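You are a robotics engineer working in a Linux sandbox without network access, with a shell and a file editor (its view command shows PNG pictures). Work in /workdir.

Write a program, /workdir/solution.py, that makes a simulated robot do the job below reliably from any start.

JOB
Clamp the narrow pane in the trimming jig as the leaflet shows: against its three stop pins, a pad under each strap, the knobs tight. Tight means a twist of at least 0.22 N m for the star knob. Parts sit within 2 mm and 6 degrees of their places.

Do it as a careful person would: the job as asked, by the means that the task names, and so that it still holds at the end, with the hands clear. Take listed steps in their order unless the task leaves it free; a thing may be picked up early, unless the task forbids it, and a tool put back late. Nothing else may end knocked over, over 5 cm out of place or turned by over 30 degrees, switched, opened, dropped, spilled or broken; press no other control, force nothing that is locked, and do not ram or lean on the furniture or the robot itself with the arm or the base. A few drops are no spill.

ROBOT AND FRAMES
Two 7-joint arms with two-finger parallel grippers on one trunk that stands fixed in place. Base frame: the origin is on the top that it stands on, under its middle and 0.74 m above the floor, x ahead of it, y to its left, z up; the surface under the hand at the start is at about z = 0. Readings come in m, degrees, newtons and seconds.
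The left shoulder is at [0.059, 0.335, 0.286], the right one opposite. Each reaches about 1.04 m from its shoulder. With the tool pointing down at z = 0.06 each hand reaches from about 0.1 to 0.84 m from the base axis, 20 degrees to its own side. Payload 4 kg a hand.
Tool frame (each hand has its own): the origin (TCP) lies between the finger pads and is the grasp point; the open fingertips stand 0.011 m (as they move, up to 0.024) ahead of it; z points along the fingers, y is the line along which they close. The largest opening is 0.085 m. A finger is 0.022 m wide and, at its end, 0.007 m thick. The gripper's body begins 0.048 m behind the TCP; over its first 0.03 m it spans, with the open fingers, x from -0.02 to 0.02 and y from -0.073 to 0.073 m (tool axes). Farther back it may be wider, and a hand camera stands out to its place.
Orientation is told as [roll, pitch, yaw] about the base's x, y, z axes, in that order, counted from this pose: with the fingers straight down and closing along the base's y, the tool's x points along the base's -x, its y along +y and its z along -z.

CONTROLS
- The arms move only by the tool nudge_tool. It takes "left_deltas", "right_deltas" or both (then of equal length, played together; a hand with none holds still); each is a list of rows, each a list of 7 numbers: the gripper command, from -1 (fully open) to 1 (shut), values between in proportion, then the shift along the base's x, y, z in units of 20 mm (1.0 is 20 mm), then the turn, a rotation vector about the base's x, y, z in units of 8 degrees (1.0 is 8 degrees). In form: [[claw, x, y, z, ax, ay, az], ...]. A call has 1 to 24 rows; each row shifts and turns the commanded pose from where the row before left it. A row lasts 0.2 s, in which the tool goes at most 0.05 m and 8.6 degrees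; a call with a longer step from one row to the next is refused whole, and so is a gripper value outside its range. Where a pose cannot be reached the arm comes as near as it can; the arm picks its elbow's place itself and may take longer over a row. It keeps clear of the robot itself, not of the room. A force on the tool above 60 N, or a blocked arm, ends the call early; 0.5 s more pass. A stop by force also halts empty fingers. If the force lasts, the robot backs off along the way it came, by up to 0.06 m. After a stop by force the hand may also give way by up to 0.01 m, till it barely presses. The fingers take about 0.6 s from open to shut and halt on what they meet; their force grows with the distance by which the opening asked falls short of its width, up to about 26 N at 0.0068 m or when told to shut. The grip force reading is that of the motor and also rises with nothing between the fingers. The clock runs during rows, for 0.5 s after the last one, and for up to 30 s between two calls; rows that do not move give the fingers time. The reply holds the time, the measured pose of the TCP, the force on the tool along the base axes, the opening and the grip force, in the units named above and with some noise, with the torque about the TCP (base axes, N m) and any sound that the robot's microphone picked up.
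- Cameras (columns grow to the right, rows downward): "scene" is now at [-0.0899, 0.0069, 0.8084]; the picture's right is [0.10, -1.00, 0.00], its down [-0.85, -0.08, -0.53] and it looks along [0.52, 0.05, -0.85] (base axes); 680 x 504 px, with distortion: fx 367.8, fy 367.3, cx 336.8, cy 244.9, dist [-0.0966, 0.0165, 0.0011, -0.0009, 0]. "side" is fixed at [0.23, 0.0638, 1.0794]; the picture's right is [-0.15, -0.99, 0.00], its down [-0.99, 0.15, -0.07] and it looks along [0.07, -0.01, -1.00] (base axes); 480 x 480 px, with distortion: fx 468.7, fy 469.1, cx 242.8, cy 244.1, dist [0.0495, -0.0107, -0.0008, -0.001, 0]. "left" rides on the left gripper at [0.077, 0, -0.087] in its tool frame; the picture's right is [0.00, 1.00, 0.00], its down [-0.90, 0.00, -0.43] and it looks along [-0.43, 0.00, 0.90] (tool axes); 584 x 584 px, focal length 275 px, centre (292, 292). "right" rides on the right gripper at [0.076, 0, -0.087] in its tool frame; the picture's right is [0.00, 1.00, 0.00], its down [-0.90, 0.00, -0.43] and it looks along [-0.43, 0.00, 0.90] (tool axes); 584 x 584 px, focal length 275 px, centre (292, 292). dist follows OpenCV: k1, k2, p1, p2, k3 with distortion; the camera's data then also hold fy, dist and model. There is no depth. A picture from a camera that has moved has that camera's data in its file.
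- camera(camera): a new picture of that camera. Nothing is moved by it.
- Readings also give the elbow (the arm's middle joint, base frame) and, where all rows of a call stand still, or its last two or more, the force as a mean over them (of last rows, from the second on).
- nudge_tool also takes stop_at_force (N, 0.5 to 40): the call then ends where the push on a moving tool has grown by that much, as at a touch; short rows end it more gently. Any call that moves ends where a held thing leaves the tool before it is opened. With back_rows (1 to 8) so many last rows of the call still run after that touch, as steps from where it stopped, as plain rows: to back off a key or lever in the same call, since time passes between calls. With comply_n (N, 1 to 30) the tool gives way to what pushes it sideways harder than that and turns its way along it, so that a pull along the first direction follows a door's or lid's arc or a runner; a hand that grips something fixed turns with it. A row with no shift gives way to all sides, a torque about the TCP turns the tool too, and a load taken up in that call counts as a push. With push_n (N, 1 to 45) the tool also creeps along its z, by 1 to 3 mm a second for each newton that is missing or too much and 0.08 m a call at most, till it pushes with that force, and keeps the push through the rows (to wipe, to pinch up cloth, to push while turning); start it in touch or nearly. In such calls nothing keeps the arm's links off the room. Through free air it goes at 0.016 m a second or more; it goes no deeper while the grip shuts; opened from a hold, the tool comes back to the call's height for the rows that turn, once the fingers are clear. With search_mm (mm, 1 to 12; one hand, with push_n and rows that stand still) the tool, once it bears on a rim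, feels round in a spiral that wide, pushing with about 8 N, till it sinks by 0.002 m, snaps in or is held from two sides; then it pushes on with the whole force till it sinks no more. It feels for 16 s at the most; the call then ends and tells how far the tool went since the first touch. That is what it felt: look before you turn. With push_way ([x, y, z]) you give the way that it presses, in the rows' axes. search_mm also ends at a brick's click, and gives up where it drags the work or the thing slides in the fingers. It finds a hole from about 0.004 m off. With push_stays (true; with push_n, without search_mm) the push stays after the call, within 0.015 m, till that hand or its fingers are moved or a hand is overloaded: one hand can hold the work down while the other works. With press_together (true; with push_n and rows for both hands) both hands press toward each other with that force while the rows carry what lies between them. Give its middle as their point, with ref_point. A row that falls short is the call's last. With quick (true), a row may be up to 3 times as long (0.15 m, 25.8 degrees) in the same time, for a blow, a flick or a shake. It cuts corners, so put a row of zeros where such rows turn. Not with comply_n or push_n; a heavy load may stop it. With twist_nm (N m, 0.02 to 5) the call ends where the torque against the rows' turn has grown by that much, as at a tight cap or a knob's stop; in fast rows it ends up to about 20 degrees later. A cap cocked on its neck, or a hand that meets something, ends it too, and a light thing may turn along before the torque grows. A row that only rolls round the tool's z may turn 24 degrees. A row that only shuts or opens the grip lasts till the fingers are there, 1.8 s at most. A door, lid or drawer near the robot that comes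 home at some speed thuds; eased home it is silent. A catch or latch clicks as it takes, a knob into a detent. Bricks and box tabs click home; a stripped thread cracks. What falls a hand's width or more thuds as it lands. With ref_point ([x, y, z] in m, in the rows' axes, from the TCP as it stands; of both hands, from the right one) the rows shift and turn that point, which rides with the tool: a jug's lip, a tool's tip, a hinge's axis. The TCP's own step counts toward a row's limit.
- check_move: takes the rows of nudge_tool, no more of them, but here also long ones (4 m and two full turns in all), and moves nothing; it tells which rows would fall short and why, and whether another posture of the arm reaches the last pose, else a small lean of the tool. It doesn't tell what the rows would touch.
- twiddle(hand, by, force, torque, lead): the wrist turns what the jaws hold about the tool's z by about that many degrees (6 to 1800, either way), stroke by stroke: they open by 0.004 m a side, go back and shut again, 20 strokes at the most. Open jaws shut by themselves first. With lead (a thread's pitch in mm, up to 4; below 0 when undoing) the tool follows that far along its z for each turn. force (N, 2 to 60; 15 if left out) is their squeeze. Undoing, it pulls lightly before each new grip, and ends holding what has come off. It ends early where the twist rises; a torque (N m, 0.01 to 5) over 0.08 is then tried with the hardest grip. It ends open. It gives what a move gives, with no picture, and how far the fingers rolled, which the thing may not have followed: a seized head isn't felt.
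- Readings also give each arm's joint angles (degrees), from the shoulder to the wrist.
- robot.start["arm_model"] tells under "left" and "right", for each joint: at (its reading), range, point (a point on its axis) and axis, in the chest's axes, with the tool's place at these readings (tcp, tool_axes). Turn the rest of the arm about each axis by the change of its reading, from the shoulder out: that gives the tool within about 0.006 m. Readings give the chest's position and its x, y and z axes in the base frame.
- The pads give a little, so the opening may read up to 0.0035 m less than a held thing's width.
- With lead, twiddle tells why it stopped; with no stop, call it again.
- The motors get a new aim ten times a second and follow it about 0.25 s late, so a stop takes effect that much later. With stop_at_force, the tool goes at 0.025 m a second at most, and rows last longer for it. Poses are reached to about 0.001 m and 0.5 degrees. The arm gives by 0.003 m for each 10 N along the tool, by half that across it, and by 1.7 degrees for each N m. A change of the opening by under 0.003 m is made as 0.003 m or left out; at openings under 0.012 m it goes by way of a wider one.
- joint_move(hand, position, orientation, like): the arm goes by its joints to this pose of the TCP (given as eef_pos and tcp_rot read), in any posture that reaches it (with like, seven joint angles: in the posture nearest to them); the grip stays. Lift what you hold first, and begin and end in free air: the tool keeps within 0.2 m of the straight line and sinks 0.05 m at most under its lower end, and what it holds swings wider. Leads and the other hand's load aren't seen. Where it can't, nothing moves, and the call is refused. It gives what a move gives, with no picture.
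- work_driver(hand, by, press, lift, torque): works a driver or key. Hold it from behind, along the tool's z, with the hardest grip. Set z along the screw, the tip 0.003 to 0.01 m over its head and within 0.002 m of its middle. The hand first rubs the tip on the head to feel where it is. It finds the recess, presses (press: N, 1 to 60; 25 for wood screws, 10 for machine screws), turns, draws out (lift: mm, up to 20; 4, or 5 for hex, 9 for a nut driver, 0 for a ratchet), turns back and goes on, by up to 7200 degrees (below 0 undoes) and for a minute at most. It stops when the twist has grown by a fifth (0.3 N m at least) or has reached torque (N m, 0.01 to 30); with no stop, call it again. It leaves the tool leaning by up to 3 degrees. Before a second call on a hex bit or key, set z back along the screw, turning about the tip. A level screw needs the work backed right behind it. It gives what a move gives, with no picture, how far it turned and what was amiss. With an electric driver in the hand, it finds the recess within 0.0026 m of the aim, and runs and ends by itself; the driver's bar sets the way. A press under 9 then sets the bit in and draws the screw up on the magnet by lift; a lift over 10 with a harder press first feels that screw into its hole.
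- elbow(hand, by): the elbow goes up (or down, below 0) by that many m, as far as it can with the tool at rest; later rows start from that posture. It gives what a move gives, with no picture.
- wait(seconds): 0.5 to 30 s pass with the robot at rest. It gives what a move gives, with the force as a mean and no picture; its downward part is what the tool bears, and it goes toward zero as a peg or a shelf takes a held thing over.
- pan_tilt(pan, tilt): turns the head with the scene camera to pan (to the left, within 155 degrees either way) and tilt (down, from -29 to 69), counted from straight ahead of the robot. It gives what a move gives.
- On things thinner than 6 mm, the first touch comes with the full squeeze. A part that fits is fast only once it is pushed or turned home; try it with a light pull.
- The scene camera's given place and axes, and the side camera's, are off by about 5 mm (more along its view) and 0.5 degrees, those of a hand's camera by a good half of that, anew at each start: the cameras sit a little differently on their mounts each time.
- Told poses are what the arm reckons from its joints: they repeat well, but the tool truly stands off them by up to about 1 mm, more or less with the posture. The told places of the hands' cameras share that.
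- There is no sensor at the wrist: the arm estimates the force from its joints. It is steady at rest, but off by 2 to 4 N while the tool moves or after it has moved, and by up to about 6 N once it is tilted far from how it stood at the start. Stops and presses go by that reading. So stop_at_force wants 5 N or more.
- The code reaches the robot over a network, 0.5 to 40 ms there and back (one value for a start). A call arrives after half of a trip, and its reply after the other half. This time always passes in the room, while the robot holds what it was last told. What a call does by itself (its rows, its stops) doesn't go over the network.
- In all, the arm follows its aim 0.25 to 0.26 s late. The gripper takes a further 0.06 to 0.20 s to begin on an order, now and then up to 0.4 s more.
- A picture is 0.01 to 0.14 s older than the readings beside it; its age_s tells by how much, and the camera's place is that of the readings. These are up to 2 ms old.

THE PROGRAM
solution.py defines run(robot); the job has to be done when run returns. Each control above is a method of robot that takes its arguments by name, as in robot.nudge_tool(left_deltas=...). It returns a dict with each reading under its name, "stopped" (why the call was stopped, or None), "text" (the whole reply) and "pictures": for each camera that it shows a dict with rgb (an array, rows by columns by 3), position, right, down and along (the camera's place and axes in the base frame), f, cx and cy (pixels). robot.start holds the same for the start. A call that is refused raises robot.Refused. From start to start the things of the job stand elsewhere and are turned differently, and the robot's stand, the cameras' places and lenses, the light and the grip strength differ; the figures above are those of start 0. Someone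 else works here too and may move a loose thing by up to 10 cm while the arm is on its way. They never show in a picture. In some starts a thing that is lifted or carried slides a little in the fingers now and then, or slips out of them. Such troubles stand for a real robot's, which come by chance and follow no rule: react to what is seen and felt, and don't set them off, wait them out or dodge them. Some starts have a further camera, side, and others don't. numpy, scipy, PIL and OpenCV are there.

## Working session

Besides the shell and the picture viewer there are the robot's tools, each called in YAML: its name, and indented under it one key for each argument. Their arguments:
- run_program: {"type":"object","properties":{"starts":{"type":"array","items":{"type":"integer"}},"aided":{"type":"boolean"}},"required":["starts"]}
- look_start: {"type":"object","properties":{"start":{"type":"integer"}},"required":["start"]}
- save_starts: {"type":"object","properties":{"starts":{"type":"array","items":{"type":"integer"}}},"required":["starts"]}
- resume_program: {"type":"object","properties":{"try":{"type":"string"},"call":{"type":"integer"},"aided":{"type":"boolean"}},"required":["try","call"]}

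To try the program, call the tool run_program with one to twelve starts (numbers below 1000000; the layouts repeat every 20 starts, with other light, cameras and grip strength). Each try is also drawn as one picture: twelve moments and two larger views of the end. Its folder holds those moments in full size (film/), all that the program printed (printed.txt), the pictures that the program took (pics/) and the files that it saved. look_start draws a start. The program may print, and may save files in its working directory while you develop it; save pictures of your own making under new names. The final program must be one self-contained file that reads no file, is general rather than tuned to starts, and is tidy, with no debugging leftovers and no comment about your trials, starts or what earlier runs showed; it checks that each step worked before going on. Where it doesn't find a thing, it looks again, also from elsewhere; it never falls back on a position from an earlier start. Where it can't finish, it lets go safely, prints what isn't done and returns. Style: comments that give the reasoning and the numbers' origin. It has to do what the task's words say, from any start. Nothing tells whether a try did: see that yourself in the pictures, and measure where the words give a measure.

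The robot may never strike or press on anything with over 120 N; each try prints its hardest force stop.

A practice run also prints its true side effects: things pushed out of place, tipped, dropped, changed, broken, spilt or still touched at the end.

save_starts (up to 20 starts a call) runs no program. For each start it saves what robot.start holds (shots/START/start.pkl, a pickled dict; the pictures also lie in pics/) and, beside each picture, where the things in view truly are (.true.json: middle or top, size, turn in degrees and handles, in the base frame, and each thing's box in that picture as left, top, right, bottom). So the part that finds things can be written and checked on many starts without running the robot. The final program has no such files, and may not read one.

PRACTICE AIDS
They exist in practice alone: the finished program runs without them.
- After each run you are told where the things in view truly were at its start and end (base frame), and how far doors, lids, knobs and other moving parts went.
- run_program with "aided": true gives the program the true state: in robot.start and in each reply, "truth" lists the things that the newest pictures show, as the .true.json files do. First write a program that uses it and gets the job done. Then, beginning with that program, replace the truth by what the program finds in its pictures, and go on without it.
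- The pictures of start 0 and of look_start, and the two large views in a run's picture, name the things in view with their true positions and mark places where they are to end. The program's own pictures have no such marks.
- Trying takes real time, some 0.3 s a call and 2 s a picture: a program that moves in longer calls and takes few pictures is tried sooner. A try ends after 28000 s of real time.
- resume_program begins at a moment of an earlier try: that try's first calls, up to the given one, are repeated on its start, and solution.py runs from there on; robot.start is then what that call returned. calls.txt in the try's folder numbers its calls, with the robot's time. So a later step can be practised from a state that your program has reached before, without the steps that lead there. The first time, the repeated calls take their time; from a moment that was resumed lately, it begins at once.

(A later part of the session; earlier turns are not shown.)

```bash
cd /workdir; cat dev/p3_view.py
```

```text
# ----------------------------------------------------------------------------
# Seeing.  Colour says roughly where a part is; its edges then say exactly.
# ----------------------------------------------------------------------------
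class View:
    """A picture with the pose of its camera and the solids that stand in its way."""

    def __init__(self, picture, blockers=()):
        self.rgb = np.asarray(picture["rgb"])[:, :, :3].astype(np.float32)
        self.frame = pose(1000 * np.array(picture["position"]))
        self.frame[:3, :3] = Rotation.from_matrix(
            np.array([picture["right"], picture["down"], picture["along"]], float).T).as_matrix()
        self.focal = np.array([picture["f"], picture.get("fy", picture["f"])], float)
        self.centre = np.array([picture["cx"], picture["cy"]], float) - 0.5
        self.dist = np.array(picture.get("dist", np.zeros(5)), float)
        self.blockers = list(blockers)
        self.smooth = cv2.GaussianBlur(self.rgb, (0, 0), 0.7)
        self._maps = {}

    @property
    def eye(self):
        return self.frame[:3, 3]

    def pixels(self, local):
        """Pixels of points given in the camera's frame."""
        xy = local[..., :2] / np.maximum(local[..., 2:], 1e-3)
        if self.dist.any():
            k1, k2, p1, p2, k3 = self.dist[:5]
            x, y = np.clip(xy[..., 0], -1.5, 1.5), np.clip(xy[..., 1], -1.5, 1.5)
            r2 = x * x + y * y
            gain = 1 + r2 * (k1 + r2 * (k2 + r2 * k3))
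            xy = np.stack([x * gain + 2 * p1 * x * y + p2 * (r2 + 2 * x * x),
                           y * gain + 2 * p2 * x * y + p1 * (r2 + 2 * y * y)], -1)
        return np.clip(xy * self.focal + self.centre, -9999, 9999)

    def project(self, points):
        return self.pixels(apply(inv(self.frame), points))

    def on_plane(self, uv, z):
        """Where the sight lines of pixels meet the level plane at height z."""
        lens = np.array([[self.focal[0], 0, self.centre[0]], [0, self.focal[1], self.centre[1]], [0, 0, 1]])
        xy = cv2.undistortPoints(np.array(uv, float).reshape(-1, 1, 2), lens, self.dist).reshape(-1, 2)
        ways = np.c_[xy, np.ones(len(xy))] @ self.frame[:3, :3].T
        return self.eye + ways * ((z - self.eye[2]) / np.minimum(ways[:, 2], -1e-3))[:, None]

    def inside(self, uv, margin=3):
        return ((uv >= margin) & (uv < np.array(self.rgb.shape[1::-1]) - 1 - margin)).all(-1)

    def sees(self, points, others=()):
        ok = self.inside(self.project(points))
        for solid in self.blockers:
            ok &= ~solid.hides(points, self.eye, 0.3)
        for solid in others:
            ok &= ~solid.hides(points, self.eye, -0.3)
        return ok

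    def colours(self, uv):
        uv = np.asarray(uv, np.float32)
        grid = uv.reshape(len(uv), -1, 2)
        out = cv2.remap(self.smooth, grid[..., 0], grid[..., 1], cv2.INTER_LINEAR, borderMode=cv2.BORDER_REPLICATE)
        return out.reshape(*uv.shape[:-1], 3)

    def covered(self, solids):
        """The pixels that solids cover."""
        mask = np.zeros(self.rgb.shape[:2], np.uint8)
        for solid in solids:
            local = apply(inv(self.frame), solid.wire)
            if (local[:, 2] > 5).sum() > 2:
                cv2.fillConvexPoly(mask, cv2.convexHull(self.pixels(local[local[:, 2] > 5]).round().astype(np.int32)), 1)
        return mask > 0

    def sample(self, image, points, outside):
        """The image's values where points fall."""
        uv = self.project(points)
        ok = self.inside(uv, 0)
        at = np.where(ok[..., None], uv + 0.5, 0).astype(int)
        return np.where(ok, image[at[..., 1], at[..., 0]], outside)

    def tints(self):
        """Each pixel's colour relative to the wood (see Kind), and the wood's pixels."""
        log = np.log(self.smooth + 8)
        a, b, light = log[..., 0] - log[..., 1], log[..., 1] - log[..., 2], log[..., 1]
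        wood = (a > 0.08) & (a < 0.45) & (b > 0.15) & (b < 0.55) & (light > 3.8)
        for width in (0.1, 0.06):
            if wood.sum() > 500:
                a, b = a - np.median(a[wood]), b - np.median(b[wood])
                wood = (np.abs(a) < width) & (np.abs(b) < width)
        # The light falls off across the bench, so brightness is judged against the wood nearby.
        level = np.median(light[wood]) if wood.any() else np.median(light)
        share, total = (cv2.GaussianBlur(cv2.resize(image.astype(np.float32), None, fx=0.25, fy=0.25,
                                                    interpolation=cv2.INTER_AREA), (0, 0), 7)
                        for image in (wood, wood * (light - level)))
        return a, b, light - level - cv2.resize(total / (share + 0.01), light.shape[::-1]), wood

    def edge_maps(self, blur):
        """For twelve directions, how surely (0 to 1) an edge runs across each pixel."""
        if blur not in self._maps:
            image = np.log(cv2.GaussianBlur(self.rgb, (0, 0), 1.0) + DARK)
            gx, gy = (cv2.Sobel(image, cv2.CV_32F, a, b, scale=0.125) for a, b in ((1, 0), (0, 1)))
            xx, xy, yy = (gx * gx).mean(2), (gx * gy).mean(2), (gy * gy).mean(2)
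            maps = []
            for a in np.arange(12) * np.pi / 12:
                c, s = np.float32(np.cos(a)), np.float32(np.sin(a))
                across = c * c * xx + 2 * c * s * xy + s * s * yy
                strength = np.maximum(across - 3 * (xx + yy - across), 0)
                sure = strength / (strength + FAINT ** 2)
                maps.append(cv2.GaussianBlur(sure, (0, 0), blur) if blur else sure)
            self._maps[blur] = np.array(maps, np.float16)
        return self._maps[blur]


DARK = 25.0    # grey levels added before taking ratios, so that grain in the dark isn't an edge
FAINT = 0.025  # relative change per pixel at which an edge is half believed; grain gives about 0.008


class Trace:
    """The visible edge points of a shape in a view, each matched to an edge of the picture."""

    def __init__(self, view, shape, T, others=()):
        self.view, self.shape = view, shape
        eye = apply(inv(T), view.eye)
        points, ways, facing = shape.edges(eye)
        keep = np.flatnonzero(facing)
        for solid in shape.solids:
            keep = keep[~solid.hides(points[keep], eye, -0.3)]
        self.possible = shape.rows[keep, 12].sum()
        self.keep = keep[view.sees(apply(T, points[keep]), others)]
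        self.points, self.ways, self.weight = points[self.keep], ways[self.keep], shape.rows[self.keep, 12]
        self.uv = view.project(apply(T, self.points))
        self.run = unit(view.project(apply(T, self.points + 0.1 * self.ways)) - self.uv)
        self.normal = self.run[:, ::-1] * (1, -1)

    def match(self, reach):
        """Pick the likeliest edge along each normal, within about reach pixels."""
        self.offset, self.trust = np.zeros((2, len(self.keep)))
        if len(self.keep):
            steps = np.arange(-2 * int(2 * reach + 2), 2 * int(2 * reach + 2) + 1) * 0.5
            line = self.uv[:, None] + steps[:, None] * self.normal[:, None]
            profile = sum(self.view.colours(line + k * self.run[:, None]) for k in (-1.2, 0, 1.2)) / 3
            slope = np.sqrt(((profile[:, 2:] - profile[:, :-2]) ** 2).mean(2))
            before, at, after = slope[:, :-2], slope[:, 1:-1], slope[:, 2:]
            strength = at / (profile[:, 2:-2].mean(2) + DARK)
            sure = strength ** 2 / (strength ** 2 + FAINT ** 2) * ((at >= before) & (at > after))
            where = steps[2:-2] + 0.25 * (after - before) / np.maximum(2 * at - before - after, 1e-6) * (sure > 0)
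            best = (sure * strength ** 0.3 * np.exp(-0.5 * (where / reach) ** 2)).argmax(1)
            rows = np.arange(len(best))
            self.offset, self.trust = where[rows, best], sure[rows, best]
        self.found = self.uv + self.offset[:, None] * self.normal
        return self

    def misfit(self, camera_from_shape, points=None):
        local = apply(camera_from_shape, self.points if points is None else points)
        return ((self.view.pixels(local) - self.found) * self.normal).sum(1)

    def agreement(self):
        """The weight of the points that lie on an edge of the picture."""
        return float((self.weight * self.trust * np.exp(-0.5 * (self.offset / 0.8) ** 2)).sum())


def robust_step(misfit, weight, x, spread, scale):
    """Gauss-Newton on misfit(x) (pixels) with Cauchy weights; spread is the prior's width about 0."""
    base = misfit(x)
    jacobian = np.stack([(misfit(x + 1e-3 * e) - base) / 1e-3 for e in np.eye(len(x))], 1)
    prior = np.diag(1 / np.asarray(spread, float) ** 2)
    step = np.zeros(len(x))
    for _ in range(4):
        w = weight / (1 + ((base + jacobian @ step) / scale) ** 2)
        step = -np.linalg.solve(jacobian.T @ (jacobian * w[:, None]) + prior, jacobian.T @ (w * base) + prior @ x)
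    return x + step


LEVEL = (10, 10, 0, 0, 0, 20)  # how a part that lies on a known level may differ from a guess


def fit(views, shape, T, spread=LEVEL, frame=None, others=(), reaches=(3, 2, 1.2, 1)):
    """Move a shape till its edges lie on those of the pictures.  spread is how far it
    may well go along and about the axes of frame (the base's axes at the shape, if left
    out).  Returns the pose and the share of its visible edges that the pictures confirm."""
    frame = pose(T[:3, 3]) if frame is None else frame
    start, x = inv(frame) @ T, np.zeros(6)

    def at(x):
        return frame @ pose(x[:3], x[3:]) @ start

    for reach in reaches:
        traces = [Trace(view, shape, at(x), others).match(reach) for view in views]
        cameras = [inv(view.frame) for view in views]
        x = robust_step(lambda x: np.concatenate([t.misfit(c @ at(x)) for t, c in zip(traces, cameras)]),
                        np.concatenate([t.weight * t.trust for t in traces]), x,
                        np.maximum(spread, 1e-4), reach / 2)
    traces = [Trace(view, shape, at(x), others).match(1) for view in views]
    # A shape that is mostly hidden isn't confirmed by the little that shows.
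    return at(x), min(t.agreement() / max(t.weight.sum(), 0.4 * t.possible, 1) * shape.likeness(t.view, at(x)) for t in traces)


def best_move(view, shape, T, moves, others=(), blur=1.5):
    """Of many small moves (4x4, in the base frame), the pose whose edges suit the picture best."""
    trace = Trace(view, shape, T, others)
    some = slice(None, None, len(trace.keep) // 120 + 1)
    if len(trace.keep) < 8:
        return T, 0.0
    to_camera = inv(view.frame) @ np.asarray(moves) @ T
    uv, ahead = (view.pixels(np.einsum("mij,nj->mni", to_camera[:, :3, :3], points[some]) + to_camera[:, None, :3, 3])
                 for points in (trace.points, trace.points + 0.1 * trace.ways))
    way = np.round(np.arctan2(uv[..., 0] - ahead[..., 0], ahead[..., 1] - uv[..., 1]) * 12 / np.pi).astype(int) % 12
    ok = view.inside(uv, 0)
    at = np.where(ok[..., None], uv + 0.5, 0).astype(int)
    scores = (view.edge_maps(blur)[way, at[..., 1], at[..., 0]] * ok) @ trace.weight[some] / trace.weight[some].sum()
    return moves[scores.argmax()] @ T, float(scores.max())


def plane_moves(frame, xs, ys, turns):
    """Shifts along a frame's x and y with turns about its z, each given as (how far, in what steps)."""
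    x, y, turn = (v.ravel() for v in np.meshgrid(
        *(np.linspace(-far, far, 2 * int(np.ceil(far / step)) + 1) for far, step in (xs, ys, turns))))
    moves = np.tile(np.eye(4), (len(x), 1, 1))
    moves[:, :3, :3], moves[:, 0, 3], moves[:, 1, 3] = axis_turns(turn, "z"), x, y
    return frame @ moves @ inv(frame)


def best_patches(view, mask, places, yaws, inner, outer, apart, least, ground=False):
    """Ground frames where the inner points fall on the mask (0 to 1) and the outer ones
    on wood or other ground, best first and at least apart from each other."""
    if not len(places):
        return []
    a, b, light, _ = view.tints
    bare = (a + b > -0.2) & (a < 0.15) & (light < 0.2) | ground
    beside = np.where(mask > 0, mask, np.where(bare, 0, 0.7))
    scores = []
    for yaw in yaws:
        turn = flat(0, 0, 0, yaw)
        hit, miss = (view.sample(image, places[:, None] + apply(turn, points), 0.4).mean(1)
                     for image, points in ((mask, inner), (beside, outer)))
        scores.append(hit - miss)
    best, yaw = np.max(scores, 0), np.asarray(yaws)[np.argmax(scores, 0)]
    found = []
    while best.max() > least and len(found) < 8:
        top = best.argmax()
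        # Small round things score alike over a few places; the middle of those is meant.
        near = np.linalg.norm(places - places[top], axis=1)
        alike = (near < 0.5 * apart) & (best > best[top] - 0.03)
        found.append((flat(*places[alike].mean(0), yaw[top]), best[top]))
        best[near < apart] = -1
    return found


def patch(half, z, margin):
    """Points within a level rectangle, and round it at a margin."""
    counts = np.clip(np.round(half / 4), 3, 9).astype(int)
    inner = corners(*(np.linspace(-1, 1, n) * max(h - 3, 0.7 * h) for h, n in zip(half, counts)), (z,))
    outer = corners(*(np.linspace(-1, 1, n + 1) * (h + margin) for h, n in zip(half, counts)), (z,))
    return inner, outer[(np.abs(outer[:, :2]) > half + margin - 0.01).any(1)]


def bench_places(step):
    """The part of the bench that the arms can reach."""
    return np.stack(np.meshgrid(np.arange(0.0, 760, step), np.arange(-850.0, 850, step), [0.0]), -1).reshape(-1, 3)


def find_jig(view):
    """The jig is the one large grey patch with wood all round it; its edges tell front from back."""
    a, b, light, wood = view.tints
    mask = np.where(view.covered(view.blockers), 0.4, (a + b < -0.3) & (light < 0.3))
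    places = bench_places(8)
    places = places[view.sample(mask, places, 0) > 0.5]
    best = None, 0.0
    for ground, _ in best_patches(view, mask, places, np.arange(-90, 90, 6), *patch(np.array([85, 125]), PLATE, 14), 100, 0.5)[:2]:
        for yaw in (0, 180):
            T = ground @ flat(0, 0, 0, yaw) @ flat(-10, 0, PLATE)
            T, _ = best_move(view, JIG, T, plane_moves(T, (15, 2.5), (15, 2.5), (6, 1.5)))
            best = max(best, fit([view], JIG, T, (10, 10, 5, 0, 0, 10)), key=lambda found: found[1])
    return best[0] if best[1] > 0.4 else None


def find_leaflet(view):
    """The leaflet is the white sheet that rises from the wood behind the work."""
    a, b, light, wood = view.tints
    hidden = view.covered(view.blockers)
    mask = np.where(hidden, 0.4, np.where(wood, 0.0, np.where((light > 0.1) & (a + b < -0.2), 1.0, 0.6)))
    slope = np.array([0.5, 0, 0.866])
    along = np.linspace(-200, 200, 13)
    inner = np.array([y * EY + 10 * slope for y in along] + [y * EY + s * slope for y in (-200, 200) for s in range(30, 200, 25)])
    outer = np.array([y * EY - 14 * EX for y in along] + [y * EY + s * slope for y in (-228, 228) for s in range(10, 130, 20)])
    places = bench_places(8)
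    places = places[(places[:, 0] > 300) & (view.sample(mask, places + 10 * slope, 0) > 0.9)]
    for T, _ in best_patches(view, mask, places, np.arange(-40, 41, 2.5), inner, outer, 400, 0.4)[:1]:
        T, _ = best_move(view, LEAFLET, T, plane_moves(T, (12, 3), (18, 3), (3, 1)))
        return fit([view], LEAFLET, T)[0]
    return None


def find_clutter(view, known):
    """Solids round the blue things (tape roll, tape measure) that share the bench."""
    a, b, light, _ = view.tints
    blue = ((b < -0.65) & ~view.covered(view.blockers + known)).astype(np.uint8)
    count, _, stats, centres = cv2.connectedComponentsWithStats(cv2.dilate(blue, np.ones((5, 5), np.uint8)))
    spots = [view.on_plane(centres[k], 25)[0] for k in range(1, count) if stats[k, cv2.CC_STAT_AREA] > 60]
    return [Solid(np.vstack([ring(62, z, spot, 12) for z in (0, 70)]), 10.0) for spot in spots if 250 < spot[0] < 900]


def bare_plate(view, top):
    """Which of the pixels of the plate's top show nothing on it.  It is bluer than a strap by 0.1
    or more, and keeps its hue within 0.03; the pane is green, with a darker frame and glints."""
    a, b, light, _ = view.tints
    if not top.any():
        return top
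    return top & (np.abs(a - np.median(a[top])) + np.abs(b - np.median(b[top])) < 0.055) & (np.abs(light) < 0.5)


class Thing:
    """A part where it was last seen, how well its edges and its colour fitted, and from how far.
    One that leans on others is askew; rest is then the nearest way of lying."""

    def __init__(self, kind, rest, T, quality, distance, askew=False):
        self.kind, self.rest, self.T, self.quality, self.distance = kind, rest, T, quality, distance
        self.askew, self.score = askew, 0.0

    @property
    def ground(self):
        return self.T @ inv(self.rest.T)

    @property
    def middle(self):
        return apply(self.ground, (0, 0, self.rest.height))

    @property
    def solids(self):
        return self.kind.shape.placed(self.T)

    def refit(self, views, others, up=0.0):
        """Fit it to more pictures, within its way of lying, and up to so far above or below."""
        spread = (5, 5, 5, 5, 5, 5) if self.askew else (5, 5, up, 0, 0, 10 * bool(self.rest.period))
        self.T, self.quality = fit(views, self.kind.shape, self.T, spread, pose(self.middle), others)


def on_sight_line(view, point, z):
    return view.eye + (point - view.eye) * (z - view.eye[2]) / (point[2] - view.eye[2])


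def patch_moves(ground, rest, step):
    """The moves to try about a patch of colour.  Shadows and the fingers shift it, most of all along a long part."""
    xs, ys = ((max(5, half / 3), step) for half in rest.half)
    return plane_moves(ground, xs, ys, (9 * bool(rest.period), np.degrees(step / rest.half.max())))


def start_yaws(kind, rest, yaw, step):
    """The patch of an oblong part tells its direction, but for half a turn."""
    return yaw + np.arange(0, rest.period, 180) if kind.rests[0].period >= 180 else np.arange(0, rest.period or 1, step)


def fit_lying(view, kind, rest, middle, yaw, others, floor):
    """Fit a part, lying in one way, whose coloured bulk is seen towards the point middle."""
    middle = on_sight_line(view, middle, floor + rest.height)
    distance = norm(middle - view.eye)
    step = max(0.8, 1.2 * distance / view.focal[0])  # about a pixel
    grounds = [flat(*middle[:2], floor, turn) for turn in start_yaws(kind, rest, yaw, 18)]
    tries = sorted((best_move(view, kind.shape, ground @ rest.T, patch_moves(ground, rest, step), others, 1.0)
                    for ground in grounds), key=lambda found: -found[1])
    spread = (10, 10, 0, 0, 0, 20 * bool(rest.period))
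    fits = [fit([view], kind.shape, T, spread, pose(middle), others, (2, 1.2, 1)) for T, _ in tries[:2 + len(tries) // 5]]
    return Thing(kind, rest, *max(fits, key=lambda found: found[1]), distance)


TILTS = np.vstack([np.zeros(3), ring(14, 0, count=6), ring(30, 0, count=12)[1::2]])


def fit_askew(view, kind, middle, yaw, others):
    """The fits of a part that may lean on others: in any attitude, at any height on the sight line."""
    middle = on_sight_line(view, middle, 30)
    distance, tries = norm(middle - view.eye), []
    lifts = np.array([pose(on_sight_line(view, middle, z) - middle) for z in (15, 30, 45, 60)])
    for rest in kind.rests:
        for turn in start_yaws(kind, rest, yaw, 24):
            frame = flat(*middle, turn)
            moves = (lifts[:, None] @ patch_moves(frame, rest, (2.5 + rest.half.max() / 30) * distance / view.focal[0])).reshape(-1, 4, 4)
            tries += [best_move(view, kind.shape, frame @ pose(turn=tilt) @ raised(rest.T, -rest.height), moves, blur=2.0) for tilt in TILTS]
    things = []
    for T, _ in sorted(tries, key=lambda found: -found[1])[:14]:
        for reaches in ((5, 3, 2), (2, 1.2, 1)):
            T, quality = fit([view], kind.shape, T, (15,) * 6, pose(on_sight_line(view, middle, T[2, 3])), others, reaches)
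        thing = Thing(kind, max(kind.rests, key=lambda rest: T[2, :3] @ rest.T[2, :3]), T, quality, distance, True)
        # It can neither float nor sink into anything; one picture tells the height within some 5 mm.
        if abs(min(clearance(thing.solids, others, 9), *(solid.low[2] for solid in thing.solids))) < 6:
            things.append(thing)
    return things


def find_parts(view, kind, taken, ground, bare, others, floors, askew):
    """The parts of a kind that a picture shows.  The pixels in taken are accounted for, those in
    ground show something that a part may lie on, and those in bare show that none does; others
    are the solids of all else, and floors(kind, rest, point) gives the heights on which a part
    may lie there.  With askew, a part that fits poorly is also tried leaning on others."""
    a, b, light, wood = view.tints
    seen = kind.tint(a, b, light) & ~bare
    bench = np.zeros(wood.shape, np.uint8)
    solid_wood = cv2.findNonZero(cv2.erode(wood.astype(np.uint8), np.ones((7, 7), np.uint8)) | ground)
    if solid_wood is not None:
        cv2.fillConvexPoly(bench, cv2.convexHull(solid_wood), 1)
    mask = np.where(taken, 0.4, seen).astype(np.float32) * bench
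    upright = kind.rests[0]
    places = bench_places(3 if upright.half.max() < 30 else 5)
    places = places[np.linalg.norm((places - view.eye)[:, :2], axis=1) < 1.25 * view.eye[2]]
    near = cv2.dilate((seen & ~taken).astype(np.uint8), np.ones((5, 5), np.uint8)) & bench
    places = places[view.sample(near, places + upright.height * EZ, 0) > 0]
    # What shows against the jig or the block is looked for at their height, on the same sight line.
    sights = view.eye - places - upright.height * EZ
    places += sights * (PLATE / sights[:, 2] * view.sample(ground, places + upright.height * EZ, 0))[:, None]
    yaws = np.arange(0, 180, 7.5 if upright.half.max() > 30 else 15) if upright.period >= 180 else [0]
    things = []
    for place, score in best_patches(view, mask, places, yaws, *patch(upright.half, upright.height, 8),
                                     1.6 * upright.half.min(), 0.3 if askew else 0.45, ground):
        middle, yaw = apply(place, upright.height * EZ), heading(place[:, 0])
        if any(view.sample(view.covered(thing.solids), middle, False) for thing in things if thing.quality > 0.6):
            continue
        options = []
        for rest in kind.rests:
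            options += [fit_lying(view, kind, rest, middle, yaw, others, floor) for floor in floors(kind, rest, middle)]
            # Parts mostly lie upright; other ways are tried only where that fits poorly.
            if max(thing.quality for thing in options) > 0.8:
                break
        else:
            if askew and min(solid.gap(middle) for solid in others) < norm(upright.half) + 12:
                options += fit_askew(view, kind, middle, yaw, others)
        best = max(options, key=lambda thing: thing.quality + 0.08 * (thing.rest is upright) - 0.1 * thing.askew)
        best.score = score
        things.append(best)
    return things
```

```bash
cd /workdir; cat dev/p4_arm.py dev/p5_hand.py
```

```text
# ----------------------------------------------------------------------------
# The arm's posture.  The robot finds the exact joint angles itself; this model
# (a ball shoulder, an elbow, a ball wrist) only chooses among postures and
# foresees the way between two of them.
# ----------------------------------------------------------------------------
LINK = 54.0  # the links' radius


def ball_angles(R, flipped):
    """The turns about z, y and z that make up rotations; there are two such sets."""
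    angles = np.degrees(np.c_[np.arctan2(R[:, 1, 2], R[:, 0, 2]), np.arccos(np.clip(R[:, 2, 2], -1, 1)),
                              np.arctan2(R[:, 2, 1], -R[:, 2, 0])])
    return wrap(angles * (1, -1, 1) + (180, 0, 180)) if flipped else angles


class Arm:
    def __init__(self, model, chest):
        # With all joints at zero the arm stands straight up, its axes along z and y in turn.
        T, points, axes = np.eye(4), [], []
        for point, axis, angle in zip(1000 * np.array(model["point"]), np.array(model["axis"]), model["at"]):
            points.append(apply(T, point) + chest)
            axes.append(T[:3, :3] @ axis)
            T = T @ pose(point) @ pose(turn=-angle * unit(axis)) @ pose(-point)
        tcp = apply(T, 1000 * np.array(model["tcp"])) + chest
        self.shoulder = (points[1] + points[5]) / 2 * (1, 1, 0) + points[1] * EZ
        self.upper, self.fore, self.hand = np.diff([points[1][2], points[3][2], points[5][2], tcp[2]])
        self.signs = np.sign([axis[1] + axis[2] for axis in axes])
        self.tool = (T[:3, :3] @ np.array(model["tool_axes"]).T).round()
        self.low, self.high = np.array(model["range"], float).T
        self.outward = np.sign(self.shoulder[1])
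        self.column = rod(self.shoulder * (1, 1, 0), self.shoulder, LINK)

    def chain(self, joints):
        """Elbows, wrists and tool poses for rows of joint angles."""
        angles = np.atleast_2d(joints) * self.signs
        frames = list(itertools.accumulate((axis_turns(angles[:, k], "zy"[k % 2]) for k in range(7)), np.matmul))
        elbow = self.shoulder + self.upper * frames[2][:, :, 2]
        wrist = elbow + self.fore * frames[3][:, :, 2]
        tools = np.tile(np.eye(4), (len(angles), 1, 1))
        tools[:, :3, :3], tools[:, :3, 3] = frames[6] @ self.tool, wrist + self.hand * frames[6][:, :, 2]
        return elbow, wrist, tools

    def solve(self, T, swings, flipped=False):
        """Joint angles for a tool pose, with the elbow swung outward from straight up by swings."""
        reach = T[:3, 3] - self.hand * T[:3, 2] - self.shoulder
        way, far = unit(reach), norm(reach)
        cos = np.clip((self.upper ** 2 + far ** 2 - self.fore ** 2) / (2 * self.upper * far), -1, 1)
        up = unit(EZ - way[2] * way)
        swings = np.radians(swings)[:, None]
        upper = cos * way + np.sqrt(1 - cos ** 2 + 1e-9) * (np.cos(swings) * up + np.sin(swings) * self.outward * np.cross(up, way))
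        fore = unit(reach - self.upper * upper)
        hinge = unit(np.cross(upper, fore))
        R = np.stack([np.cross(hinge, upper), hinge, upper], -1)
        bend = np.degrees(np.arccos(np.clip((upper * fore).sum(1), -1, 1)))
        rest = (R @ axis_turns(bend, "y")).transpose(0, 2, 1) @ T[:3, :3] @ self.tool.T
        return np.c_[ball_angles(R, flipped), bend, ball_angles(rest, False)] * self.signs

    def strain(self, joints):
        """How awkward postures are: near a joint's end, stretched, twisted, or with two
        axes nearly in line, where a small move of the tool needs a large one of the joints."""
        joints = np.atleast_2d(joints)
        room = np.minimum(joints - self.low, self.high - joints)
        room[:, 3] = np.minimum(self.high[3] - joints[:, 3] + 3, joints[:, 3] - 14)
        cost = (np.maximum(1 - room / 30, 0) ** 2 * 4).sum(1)
        cost += (np.maximum(1 - np.abs(joints[:, [1, 5]]) / 25, 0) ** 2 * (1.5, 3)).sum(1)
        cost += (np.maximum(np.abs(joints[:, [2, 4]]) - 75, 0) ** 2).sum(1) / 900
        return np.where(room.min(1) < 6, np.inf, cost)

    def links(self, joints):
        """Solids round the column under the shoulder, the upper arm and the forearm."""
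        (elbow,), (wrist,), _ = self.chain(joints)
        return [self.column, rod(self.shoulder, elbow, LINK), rod(elbow, wrist, LINK)]



# ----------------------------------------------------------------------------
# One hand: moving it and gripping.
# ----------------------------------------------------------------------------
DOWN = pose(turn=(0, 180, 0))  # the tool at rest: fingers down, closing along the base's y
TOUCH = 6.0                    # N; the force reading is off by 2 to 4 N while the tool moves


class Trouble(Exception):
    """A step didn't work out; the job looks at how things stand and tries again."""


class Hand:
    def __init__(self, side, robot, readings):
        self.side, self.robot, self.readings = side, robot, readings
        self.arm = Arm(robot.start["arm_model"][side], 1000 * np.array(readings["chest position"]))
        self.aim = self.tool           # rows count from the commanded pose, not the reached one
        self.asked = self.opening
        # Out to its own side, above everything on the bench and clear of the other arm's work.
        self.berth = self.arm.shoulder + (230, 330 * self.arm.outward, 50)
        self.parked = None             # the arm's solids when it is there
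        self.mount = None              # its camera's pose in the tool's frame, once measured
        self.load = self.grasp = None  # the thing held, and its pose in the tool's frame
        self.width = 0.0               # the opening at which it was gripped

    def reading(self, name):
        return np.array(self.readings[f"{self.side}_{name}"], float)

    @property
    def tool(self):
        T = pose(1000 * self.reading("eef_pos"))
        T[:3, :3] = Rotation.from_euler("xyz", self.reading("tcp_rot"), degrees=True).as_matrix() @ DOWN[:3, :3]
        return T

    @property
    def joints(self):
        return self.reading("joint angles")

    @property
    def roll(self):
        """The last joint's angle, counted about the tool's z."""
        return self.joints[6] * self.arm.signs[6]

    @property
    def opening(self):
        return 1000 * float(self.reading("opening"))

    @property
    def is_parked(self):
        return norm(self.tool[:3, 3] - self.berth) < 30

    def solids(self):
        tool = self.tool
        return [solid.moved(tool) for solid in hand_solids(self.opening)] + self.arm.links(self.joints)

    def load_solids(self):
        return self.load.kind.shape.placed(self.tool @ self.grasp) if self.load else []

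    def call(self, control, **arguments):
        """Use a control, keep its readings, and notice at once if the load has gone."""
        reply = getattr(self.robot, control)(**arguments)
        self.readings.update(reply)
        if reply["stopped"]: print("      stopped:", reply["stopped"][:150])  # dev
        if self.load and self.opening < self.width - 5:
            self.aim, name, self.load = self.tool, self.load.kind.name, None
            raise Trouble(f"the {name} slipped out of the {self.side} hand")
        return reply

    def move(self, target, step=20.0, still=0, **options):
        """Go straight to a pose in rows of step mm, then rest for some rows.  Returns whether
        a force stopped the move."""
        shift, turn = target[:3, 3] - self.aim[:3, 3], turn_of(target @ inv(self.aim))
        count = int(np.ceil(max(norm(shift) / step, norm(turn) / 8, 1)))
        claw = float(np.clip(1 - 2 * self.asked / OPEN, -1, 1))
        rows = [[claw, *map(float, shift / count / 20), *map(float, turn / count / 8)]] * count + [[claw] + [0.0] * 6] * still
        for first in range(0, len(rows), 24):
            stopped = self.call("nudge_tool", **{f"{self.side}_deltas": rows[first:first + 24]}, **options)["stopped"]
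            if stopped:
                self.aim = self.tool
                return True
        self.aim = self.tool if "push_n" in options else target
        # The arm gives 0.3 mm a newton at most, so a larger miss means that it fell short.
        if norm((self.tool - self.aim)[:3, 3]) > 4 + 0.3 * norm(self.reading("wrist_force")):
            self.aim = self.tool
            raise Trouble(f"the {self.side} arm fell short of {target[:3, 3].round()}")
        return False

    def shift(self, by, **options):
        return self.move(pose(by) @ self.aim, **options)

    def glide(self, target, step=12.0, **options):
        """A move that should meet nothing.  It ends at rest, so that a picture is sharp and in step."""
        if self.move(target, step, still=1, **options):
            raise Trouble(f"the {self.side} hand met something")

    def settle(self, target, point, within=0.35):
        """Bring a point (tool's frame) to where it would be at the target pose.  The joints
        move in steps of up to 1 mm, so the aim is corrected by part of what is still missing."""
        for attempt in range(5):
            miss, twist = apply(target, point) - apply(self.tool, point), turn_of(target @ inv(self.tool))
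            if norm(miss[:2]) < within and abs(miss[2]) < 1 and norm(twist) < 0.6:
                return
            about = pose(apply(self.aim, point))
            correction = pose(miss * (0.6 if attempt else 1)) @ about @ pose(turn=twist * (norm(twist) > 0.4)) @ inv(about)
            self.glide(correction @ self.aim, stop_at_force=10)

    def rise(self, height):
        """Straight up, till the fingers and their load are at least so high."""
        tool = self.tool
        solids = [solid.moved(tool) for solid in hand_solids(self.opening)] + self.load_solids()
        self.glide(raised(self.aim, max(height - min(solid.low[2] for solid in solids), 0)))

    def grip(self, opening):
        self.asked = opening
        self.move(self.aim)

    def hop(self, target, joints):
        """Go by the joints to a pose, in the posture nearest to the given one."""
        angles = Rotation.from_matrix(target[:3, :3] @ DOWN[:3, :3].T).as_euler("xyz", degrees=True)
        stopped = self.call("joint_move", hand=self.side, position=[float(v) / 1000 for v in target[:3, 3]],
                            orientation=[float(v) for v in angles], like=[float(v) for v in joints])["stopped"]
        print("      hop", self.side, target[:3, 3].round(), round(lean_of(target)), joints.round(), "off", np.abs(self.joints - joints).max().round(), self.readings["t"])  # dev
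        if stopped or norm((self.tool - target)[:3, 3]) > 6:
            self.aim = self.tool
            raise Trouble(f"the {self.side} arm was stopped on its way")
        self.aim = target
```

```bash
cd /workdir; cat dev/p6_world.py
```

```text
# ----------------------------------------------------------------------------
# The bench as it was last seen.
# ----------------------------------------------------------------------------
class Seat:
    """A part's place in the jig.  entry is the height over it at which the part first meets
    the jig, drop the height at which it is let go, and under are the seats that it covers."""

    def __init__(self, name, kind, place, turns, entry, drop, under=()):
        self.name, self.kind, self.pose, self.turns = name, kind, flat(*place), turns
        self.entry, self.drop, self.under = entry, drop, under
        self.thing = None    # the part that is in or near it
        self.good = False    # whether that part was last seen to sit right
        self.tight = kind is not KNOB
        self.misplaced = False  # whether it was seen from several sides not to
        self.puts = 0        # how often a part was put there

    def off(self, T):
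        """How far a part at T (jig's frame) is out of place, as a share of the job's 2 mm and 6 degrees."""
        if self.kind is PANE:
            return max(PANE.shape.placed(T)[0].gap(np.c_[HOLES, [5.0] * 3]).max() - 9, 0) / 2
        local, period = inv(self.pose) @ T, self.kind.rests[0].period
        turn = abs(wrap(heading(local[:, 0]), period)) if period >= 180 else 0
        return max(norm(local[:2, 3]) / 2, turn / 6)

    def leeway(self, covered):
        """The share of that which is let pass.  Pins, straps and knobs are held in place by their
        holes.  The pane and the pads may yet creep by 0.5 mm, and are measured within 0.4 mm, so
        they get half of it for as long as it is easy to put them in again."""
        return 0.5 if self.kind in (PANE, PAD) and not (self.good or covered) and self.puts < 3 else 0.95


def leaflet_steps():
    """The seats in the order of the leaflet."""
    sides = ("left", "right")
    pins = [Seat(f"{name} stop pin", PIN, (*hole, -SHANK), range(0, 360, 30), SHANK, 2.0)
            for name, hole in zip(("end", "left", "right"), HOLES)]
    pane = Seat("pane", PANE, (0, 0, 0), (0, 180), 20, 0.6)
    pads = [Seat(f"{side} pad", PAD, (0, y, GLASS), (0, 180), 0, 1.0, [pane]) for side, (_, y) in zip(sides, STUDS)]
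    straps = [Seat(f"{side} strap", STRAP, (*stud, HEEL), (0,), STUD_TOP - HEEL, 1.2, [pane, pad])
              for side, stud, pad in zip(sides, STUDS, pads)]
    knobs = [Seat(f"{side} star knob", KNOB, (*stud, THREAD), range(0, 360, 30), STUD_TOP - THREAD, 0, [strap, *strap.under])
             for side, stud, strap in zip(sides, STUDS, straps)]
    return [*pins, pane, *pads, *straps, *knobs]


class Bench:
    def __init__(self, robot):
        self.robot = robot
        self.readings = dict(robot.start)
        self.hands = [Hand(side, robot, self.readings) for side in ("left", "right")]
        self.jig = self.leaflet = None
        self.seats = leaflet_steps()
        self.clutter, self.things = [], []  # things are the loose parts

    def other(self, hand):
        return self.hands[hand is self.hands[0]]

    def surroundings(self):
        return (LEAFLET.placed(self.leaflet) if self.leaflet is not None else []) + self.clutter

    def seated(self):
        return [seat.thing for seat in self.seats if seat.thing]

    def standing(self, but=None):
        """The solids of all that stands on the bench."""
        return ((JIG.placed(self.jig) if self.jig is not None else []) + self.surroundings()
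                + [solid for thing in self.things + self.seated() if thing is not but for solid in thing.solids])

    def on_jig(self, point, margin=0.0):
        return JIG.solids[0].gap(apply(inv(self.jig), point) * (1, 1, 0) - 10 * EZ) < margin

    def loose(self, kind):
        """The loose parts of a kind: first any that lies on the jig, then the surest."""
        return sorted((thing for thing in self.things if thing.kind is kind),
                      key=lambda thing: -thing.quality - thing.score - self.on_jig(thing.middle))

    def remove(self, thing):
        self.things = [other for other in self.things if other is not thing]
        for seat in self.seats:
            if seat.thing is thing:
                seat.thing, seat.good, seat.tight = None, False, seat.kind is not KNOB

    def covers(self, seat):
        """The seats whose parts lie over a seat, the topmost first."""
        return [other for other in self.seats[::-1] if other.thing and seat in other.under]

    def next_seat(self):
        """The first seat that needs work.  What is under a tight knob stays as it is."""
        clamped = [under for seat in self.seats if seat.kind is KNOB and seat.tight for under in (seat, *seat.under)]
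        return next((seat for seat in self.seats if not (seat.good and seat.tight) and seat not in clamped), None)

    def floors(self, kind, rest, point):
        """The heights on which a part may stand at a point."""
        if self.on_jig(point):
            return [PLATE] + [PLATE + GLASS for seat in self.seats if seat.kind is PANE and seat.thing]
        for block in self.loose(BLOCK):
            local = apply(inv(block.T), point) * (1, 1, 0)
            if rest is PIN.rests[0] and min(norm(local - y * EY) for y in BLOCK_HOLES) < 14:
                return [20 - SHANK]
            if not kind.grey and BLOCK.shape.solids[0].gap(local + 10 * EZ) < 0:
                return [0.0, 20.0]
        return [0.0]

    def look(self, hand=None):
        """A picture from a hand's camera, or from the head's."""
        name = hand.side if hand else "scene"
        blockers = list(TRUNK)
        for each in self.hands:
            if each is hand:
                blockers += [solid.moved(hand.tool) for solid in finger_solids(round(hand.opening)) + [PALM]]
                blockers.append(hand.arm.column)
            else:
                blockers += each.solids()
        view = View(self.robot.camera(camera=name)["pictures"][name], blockers)
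        if hand and hand.mount is not None:
            view.frame = hand.tool @ hand.mount
        return view

    def overview(self, pan):
        """A picture from the head, whose error of place is taken out by the jig, once that is known."""
        self.readings.update(self.robot.pan_tilt(pan=pan, tilt=62))
        view = self.look()
        if self.jig is not None:
            hiding = [solid for thing in self.seated() for solid in thing.solids]
            T, _ = best_move(view, JIG, self.jig, plane_moves(self.jig, (15, 2), (15, 2), (1, 1)), hiding)
            T, quality = fit([view], JIG, T, (5, 5, 0, 0, 0, 1), others=hiding)
            if quality > 0.4:
                view.frame = self.jig @ inv(T) @ view.frame
        return view

    def notice(self, view, wanted=None):
        """Bring the loose things that a picture takes in up to date, taking more pains over the wanted kind."""
        bases, seated = JIG.placed(self.jig), [solid for thing in self.seated() for solid in thing.solids]
        known = self.surroundings() + [solid for hand in self.hands for solid in hand.load_solids()]
        top = view.covered([PLATE_TOP.moved(self.jig)]) & ~view.covered(bases[1:] + seated + view.blockers)
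        bare = bare_plate(view, top)
        for kind in KINDS:
            taken = view.covered(view.blockers + known + [solid for thing in self.seated() if thing.kind is kind for solid in thing.solids])
            if kind.grey:
                taken |= view.covered(bases + seated) & ~top
            taken = cv2.dilate(taken.astype(np.uint8), np.ones((3 + 2 * kind.grey,) * 2, np.uint8)) > 0
            others = known + bases + seated
            found = find_parts(view, kind, taken, view.covered(bases), bare, others, self.floors, kind is wanted)
            found = [thing for thing in found if thing.quality > (0.7 if thing.askew else np.clip(1.3 - thing.score, 0.5, 0.75))]
            for old in self.loose(kind):
                leeway = 0.03 * (old.distance + norm(old.middle - view.eye))
                twin = min(found, key=lambda thing: norm(thing.middle - old.middle), default=None)
                apart = norm(twin.middle - old.middle) if twin else np.inf
                if apart < leeway / 2 and old.distance < 0.6 * twin.distance:
                    found.remove(twin)  # the earlier, nearer sight of it is the better one
                elif apart < 10 + leeway:
                    self.remove(old)
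                elif self.plainly_shows(view, old, others):
                    # A shadow or a neighbour may spoil its patch of colour while its edges still show.
                    old.refit([view], others)
                    if old.quality < 0.75:
                        self.remove(old)
            self.things += found
            (bases if kind is BLOCK else known).extend(solid for thing in self.loose(kind) for solid in thing.solids)
        print("      things:", "; ".join("%s%s%s %s %.2f/%.2f" % (t.kind.name, "" if t.rest is t.kind.rests[0] else " " + t.rest.name.upper(), " ASKEW" * t.askew, t.middle.round(), t.score, t.quality) for t in self.things))  # dev

    @staticmethod
    def plainly_shows(view, thing, others):
        """Whether a picture would have shown a thing well, if it were still there."""
        outline = apply(thing.ground, np.vstack(patch(thing.rest.half, thing.rest.height, 4)))
        sight = thing.middle - view.eye
        return norm(sight[:2]) < view.eye[2] and norm(sight) < 1.5 * thing.distance + 150 and view.sees(outline, others).mean() > 0.8

    def refit_jig(self, view):
        """The jig as a hand sees it from where it is, which takes out the arm's own error."""
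        hiding = [solid for thing in self.things + self.seated() for solid in thing.solids]
        hiding += [solid for hand in self.hands for solid in hand.load_solids()]
        T, quality = fit([view], JIG, self.jig, (1, 1, 0.3, 0, 0, 0.2), others=hiding)
        print("      jig", (T[:3, 3] - self.jig[:3, 3]).round(2), round(heading(T[:, 0]), 2), round(quality, 2))  # dev
        return T if quality > 0.25 else self.jig

    def judge(self, view):
        """Measure the seated parts that a picture shows well enough.  Returns, for each of
        their seats, whether the part was found there at all."""
        to_jig, found = self.jig @ inv(self.refit_jig(view)), {}
        view.frame = to_jig @ view.frame
        for seat in self.seats:
            if seat.thing:
                shape, T, others = seat.kind.shape, seat.thing.T, self.standing(seat.thing)
                bare, trace = Trace(view, shape, T), Trace(view, shape, T, others)
                if bare.weight.sum() < 0.7 * bare.possible or trace.weight.sum() < 0.3 * bare.possible:
                    continue
                turn = 6 * (seat.kind is not PIN)
                spread = (2, 2, 2 * (seat.kind is KNOB), 0, 0, turn)
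                T, quality = fit([view], shape, T, spread, others=others, reaches=(2, 1.2, 1))
                if quality < 0.7:
                    wider, _ = best_move(view, shape, T, plane_moves(T, (7, 0.7), (7, 0.7), (2 * turn, 1.5)), others, 1.0)
                    T, quality = max((T, quality + 0.05), fit([view], shape, wider, spread, others=others, reaches=(2, 1.2, 1)),
                                     key=lambda option: option[1])
                if quality < 0.5 and self.covers(seat):
                    continue  # in the shadow of what lies on it, which is judged in its turn
                found[seat] = quality > 0.5
                if found[seat]:
                    seat.thing.T = T
                seat.good = found[seat] and seat.off(inv(self.jig) @ T) < seat.leeway(self.covers(seat))
                print("      judge %s %s %.1f q%.2f off %.2f" % (seat.name, (inv(self.jig @ seat.pose) @ T)[:3, 3].round(1), heading((inv(self.jig) @ T)[:, 0]), quality, seat.off(inv(self.jig) @ T)), "" if seat.good else "NOT GOOD")  # dev
        return found


# ----------------------------------------------------------------------------
# Postures, and ways across the bench.
# ----------------------------------------------------------------------------
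SWINGS = np.array([15.0, 5, 25, 35, 50, -5, -15, -25, -40])
CARRY = 55.0  # fingers and loads travel this high: 15 mm over a pin that stands in its block


class Ways:
    def __init__(self, bench):
        self.bench = bench

    def room(self, hand, joints, tools, other_arm):
        """The least gap of an arm, in a row of postures, to the robot's other parts and the leaflet."""
        elbows, wrists, _ = hand.arm.chain(joints)
        shares = np.linspace(0, 1, 8)[:, None, None]
        links = np.vstack([(elbows + shares * (wrists - elbows)).reshape(-1, 3),
                           (elbows + 0.6 * shares * (hand.arm.shoulder - elbows)).reshape(-1, 3)])
        skin = np.vstack([solid.points for solid in hand_solids(min(hand.opening, 60))] + [solid.wire[::3] for solid in WRIST])
        skin = (skin @ tools[:, :3, :3].transpose(0, 2, 1) + tools[:, None, :3, 3]).reshape(-1, 3)
        low, high = np.minimum(skin.min(0), links.min(0)) - 100, np.maximum(skin.max(0), links.max(0)) + 100
        body = [solid for solid in TRUNK + other_arm if (solid.low < high).all() and (solid.high > low).all()]
        if self.bench.leaflet is not None:
            body += LEAFLET.placed(self.bench.leaflet)
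        gaps = [min(solid.gap(links).min() - LINK, solid.gap(skin).min()) for solid in body]
        return min(gaps + [hand.arm.column.gap(skin).min(), links[:, 2].min() - LINK - CARRY])

    def posture(self, hand, *targets):
        """The easiest posture at the first of some tool poses that also serves for the others,
        with the other arm parked, and its cost; (None, inf) where there is none."""
        options, other = [], self.bench.other(hand)
        for flipped in (False, True):
            sets = np.array([hand.arm.solve(T, SWINGS, flipped) for T in targets])
            cost = np.max([hand.arm.strain(joints) for joints in sets], 0) + np.abs(SWINGS - 15) / 40
            cost[np.abs(sets - sets[0]).max((0, 2)) > 60] = np.inf
            options += zip(cost, sets.transpose(1, 0, 2))
        for cost, joints in sorted(options, key=lambda option: option[0])[:4]:
            if cost < np.inf:
                room = self.room(hand, joints, np.array(targets), other.parked or other.solids())
                # The leaflet's place and the arm's model are each good to 8 mm.
                if room > 15:
                    return joints[0], cost + max(40 - room, 0) / 10
        return None, np.inf

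    @staticmethod
    def hops(hand, target, joints, vias):
        """Poses and postures along straight legs, close enough that moving by the joints
        keeps near the line.  The last joint turns evenly, so it never has to pass its end."""
        start = hand.tool
        line = [start[:3, 3], *vias, target[:3, 3]]
        tilting = angle_between(start[:3, 2], target[:3, 2]) / (len(line) - 1)
        places = [a + (b - a) * k / count for a, b in zip(line, line[1:])
                  for count in [int(max(norm(b - a) / 170, tilting / 35)) + 1] for k in range(1, count + 1)]
        hops = [(start, hand.joints)]
        for k, place in enumerate(places[:-1]):
            wish = hops[-1][1] + (joints - hops[-1][1]) / (len(places) - k)
            axis = unit(start[:3, 2] + (k + 1) / len(places) * (target[:3, 2] - start[:3, 2]))
            T = pose(place, angle_between(-EZ, axis) * unit(np.cross(-EZ, axis))) @ DOWN
            sets = np.vstack([hand.arm.solve(T, SWINGS, flipped) for flipped in (False, True)])
            sets[:, 6] = wish[6]
            cost = hand.arm.strain(sets) + np.abs(sets - wish).sum(1) / 40
            if cost.min() == np.inf:
                return None
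            T[:3, :3] = hand.arm.chain(sets[cost.argmin()])[2][0, :3, :3]
            hops.append((T, sets[cost.argmin()]))
        return hops + [(target, joints)]

    def is_free(self, hand, hops):
        """Whether the hand, its load and the arm pass everything on these hops."""
        path, tools = [], []
        for (Ta, a), (Tb, b) in zip(hops, hops[1:]):
            shares = np.linspace(0, 1, int(norm(Tb[:3, 3] - Ta[:3, 3]) / 12 + np.abs(b - a).max() / 8) + 2)[:, None]
            joints = a + shares * (b - a)
            T = hand.arm.chain(joints)[2]
            T[:, :3, 3] += (1 - shares) * (Ta[:3, 3] - T[0, :3, 3]) + shares * (Tb[:3, 3] - T[-1, :3, 3])
            path.append(joints)
            tools.append(T)
        path, tools = np.vstack(path), np.vstack(tools)
        skin = [solid.wire[::2] for solid in hand_solids(hand.opening)]
        if hand.load:
            skin += [solid.wire for solid in hand.load.kind.shape.placed(hand.grasp)]
        skin = np.vstack(skin) @ tools[:, :3, :3].transpose(0, 2, 1) + tools[:, None, :3, 3]
        # The ends are where they are; the way between may not come nearer than they do.
        if skin[..., 2].min() < min(CARRY - 5, skin[[0, -1], :, 2].min() - 2):
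            return False
        low = skin[skin[..., 2] < 105]
        for solid in self.bench.standing():
            near = low[((low > solid.low - 12) & (low < solid.high + 12)).all(1)]
            if len(near) and solid.gap(near).min() < min(12, solid.gap(skin[[0, -1]]).min() - 1):
                return False
        other_arm = self.bench.other(hand).solids()
        return self.room(hand, path, tools, other_arm) > min(30, self.room(hand, path[[0, -1]], tools[[0, -1]], other_arm) - 5)

    def travel(self, hand, target, joints):
        """Take a hand through free air to a pose, by the shortest and lowest way that is free."""
        a, b = hand.tool[:3, 3], target[:3, 3]
        level = max(a[2], b[2])
        ways = [[]] + [[(a + b) / 2 * (1, 1, 0) + z * EZ] for z in (level + 15, level + 45)]
        ways += [[np.r_[a[:2], z], np.r_[b[:2], z]] for z in (level + 15, level + 45)]
        ways += [[np.array([x, y, z])] for x in (220.0, 320, 420) for y in np.arange(-700.0, 701, 100) for z in (level + 10, level + 90)]
        ways += [[np.r_[a[:2], z], *via, np.r_[b[:2], z]] for z in (230, 350)
                 for via in [[]] + [[np.array([380, y, z])] for y in (-400, 0, 400)]]
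        for vias in sorted(ways, key=lambda vias: np.linalg.norm(np.diff([a, *vias, b], axis=0), axis=1).sum() + 40 * len(vias)):
            hops = self.hops(hand, target, joints, vias)
            if hops and self.is_free(hand, hops):
                try:
                    for hop in hops[1:]:
                        hand.hop(*hop)
                    return
                except self.bench.robot.Refused:
                    print("      REFUSED", hop[0][:3, 3].round(), hop[1].round())  # dev
                    continue  # the robot knows its body better; another way may suit it
        raise Trouble(f"the {hand.side} arm found no free way to {b.round()}")

    def go(self, hand, target, joints):
        """Travel with the other arm out of the way."""
        self.park(self.bench.other(hand))
        self.travel(hand, target, joints)

    def effort(self, hand, joints):
        """A cost for getting into a posture, more if the arms have to change over."""
        return np.abs(joints - hand.joints).sum() / 400 + (not self.bench.other(hand).is_parked)

    def overhead(self, hands, place, yaws=range(0, 360, 30), roll=None):
        """The easiest downward pose at a place, as (hand, pose, posture); roll sets the last joint."""
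        options = []
        for hand, yaw in itertools.product(hands, yaws):
            T = flat(*place, yaw) @ DOWN
            joints, cost = self.posture(hand, T)
            if joints is not None:
                if roll is not None:
                    sign = hand.arm.signs[6]
                    T, joints = T @ flat(0, 0, 0, roll - sign * joints[6]), np.r_[joints[:6], sign * roll]
                options.append((cost + self.effort(hand, joints), hand, T, joints))
        if not options:
            raise Trouble(f"no hand reaches over {np.round(place)}")
        return min(options, key=lambda option: option[0])[1:]

    def park(self, hand):
        if not hand.is_parked:
            self.travel(*self.overhead([hand], hand.berth))
        hand.parked = hand.solids()
```

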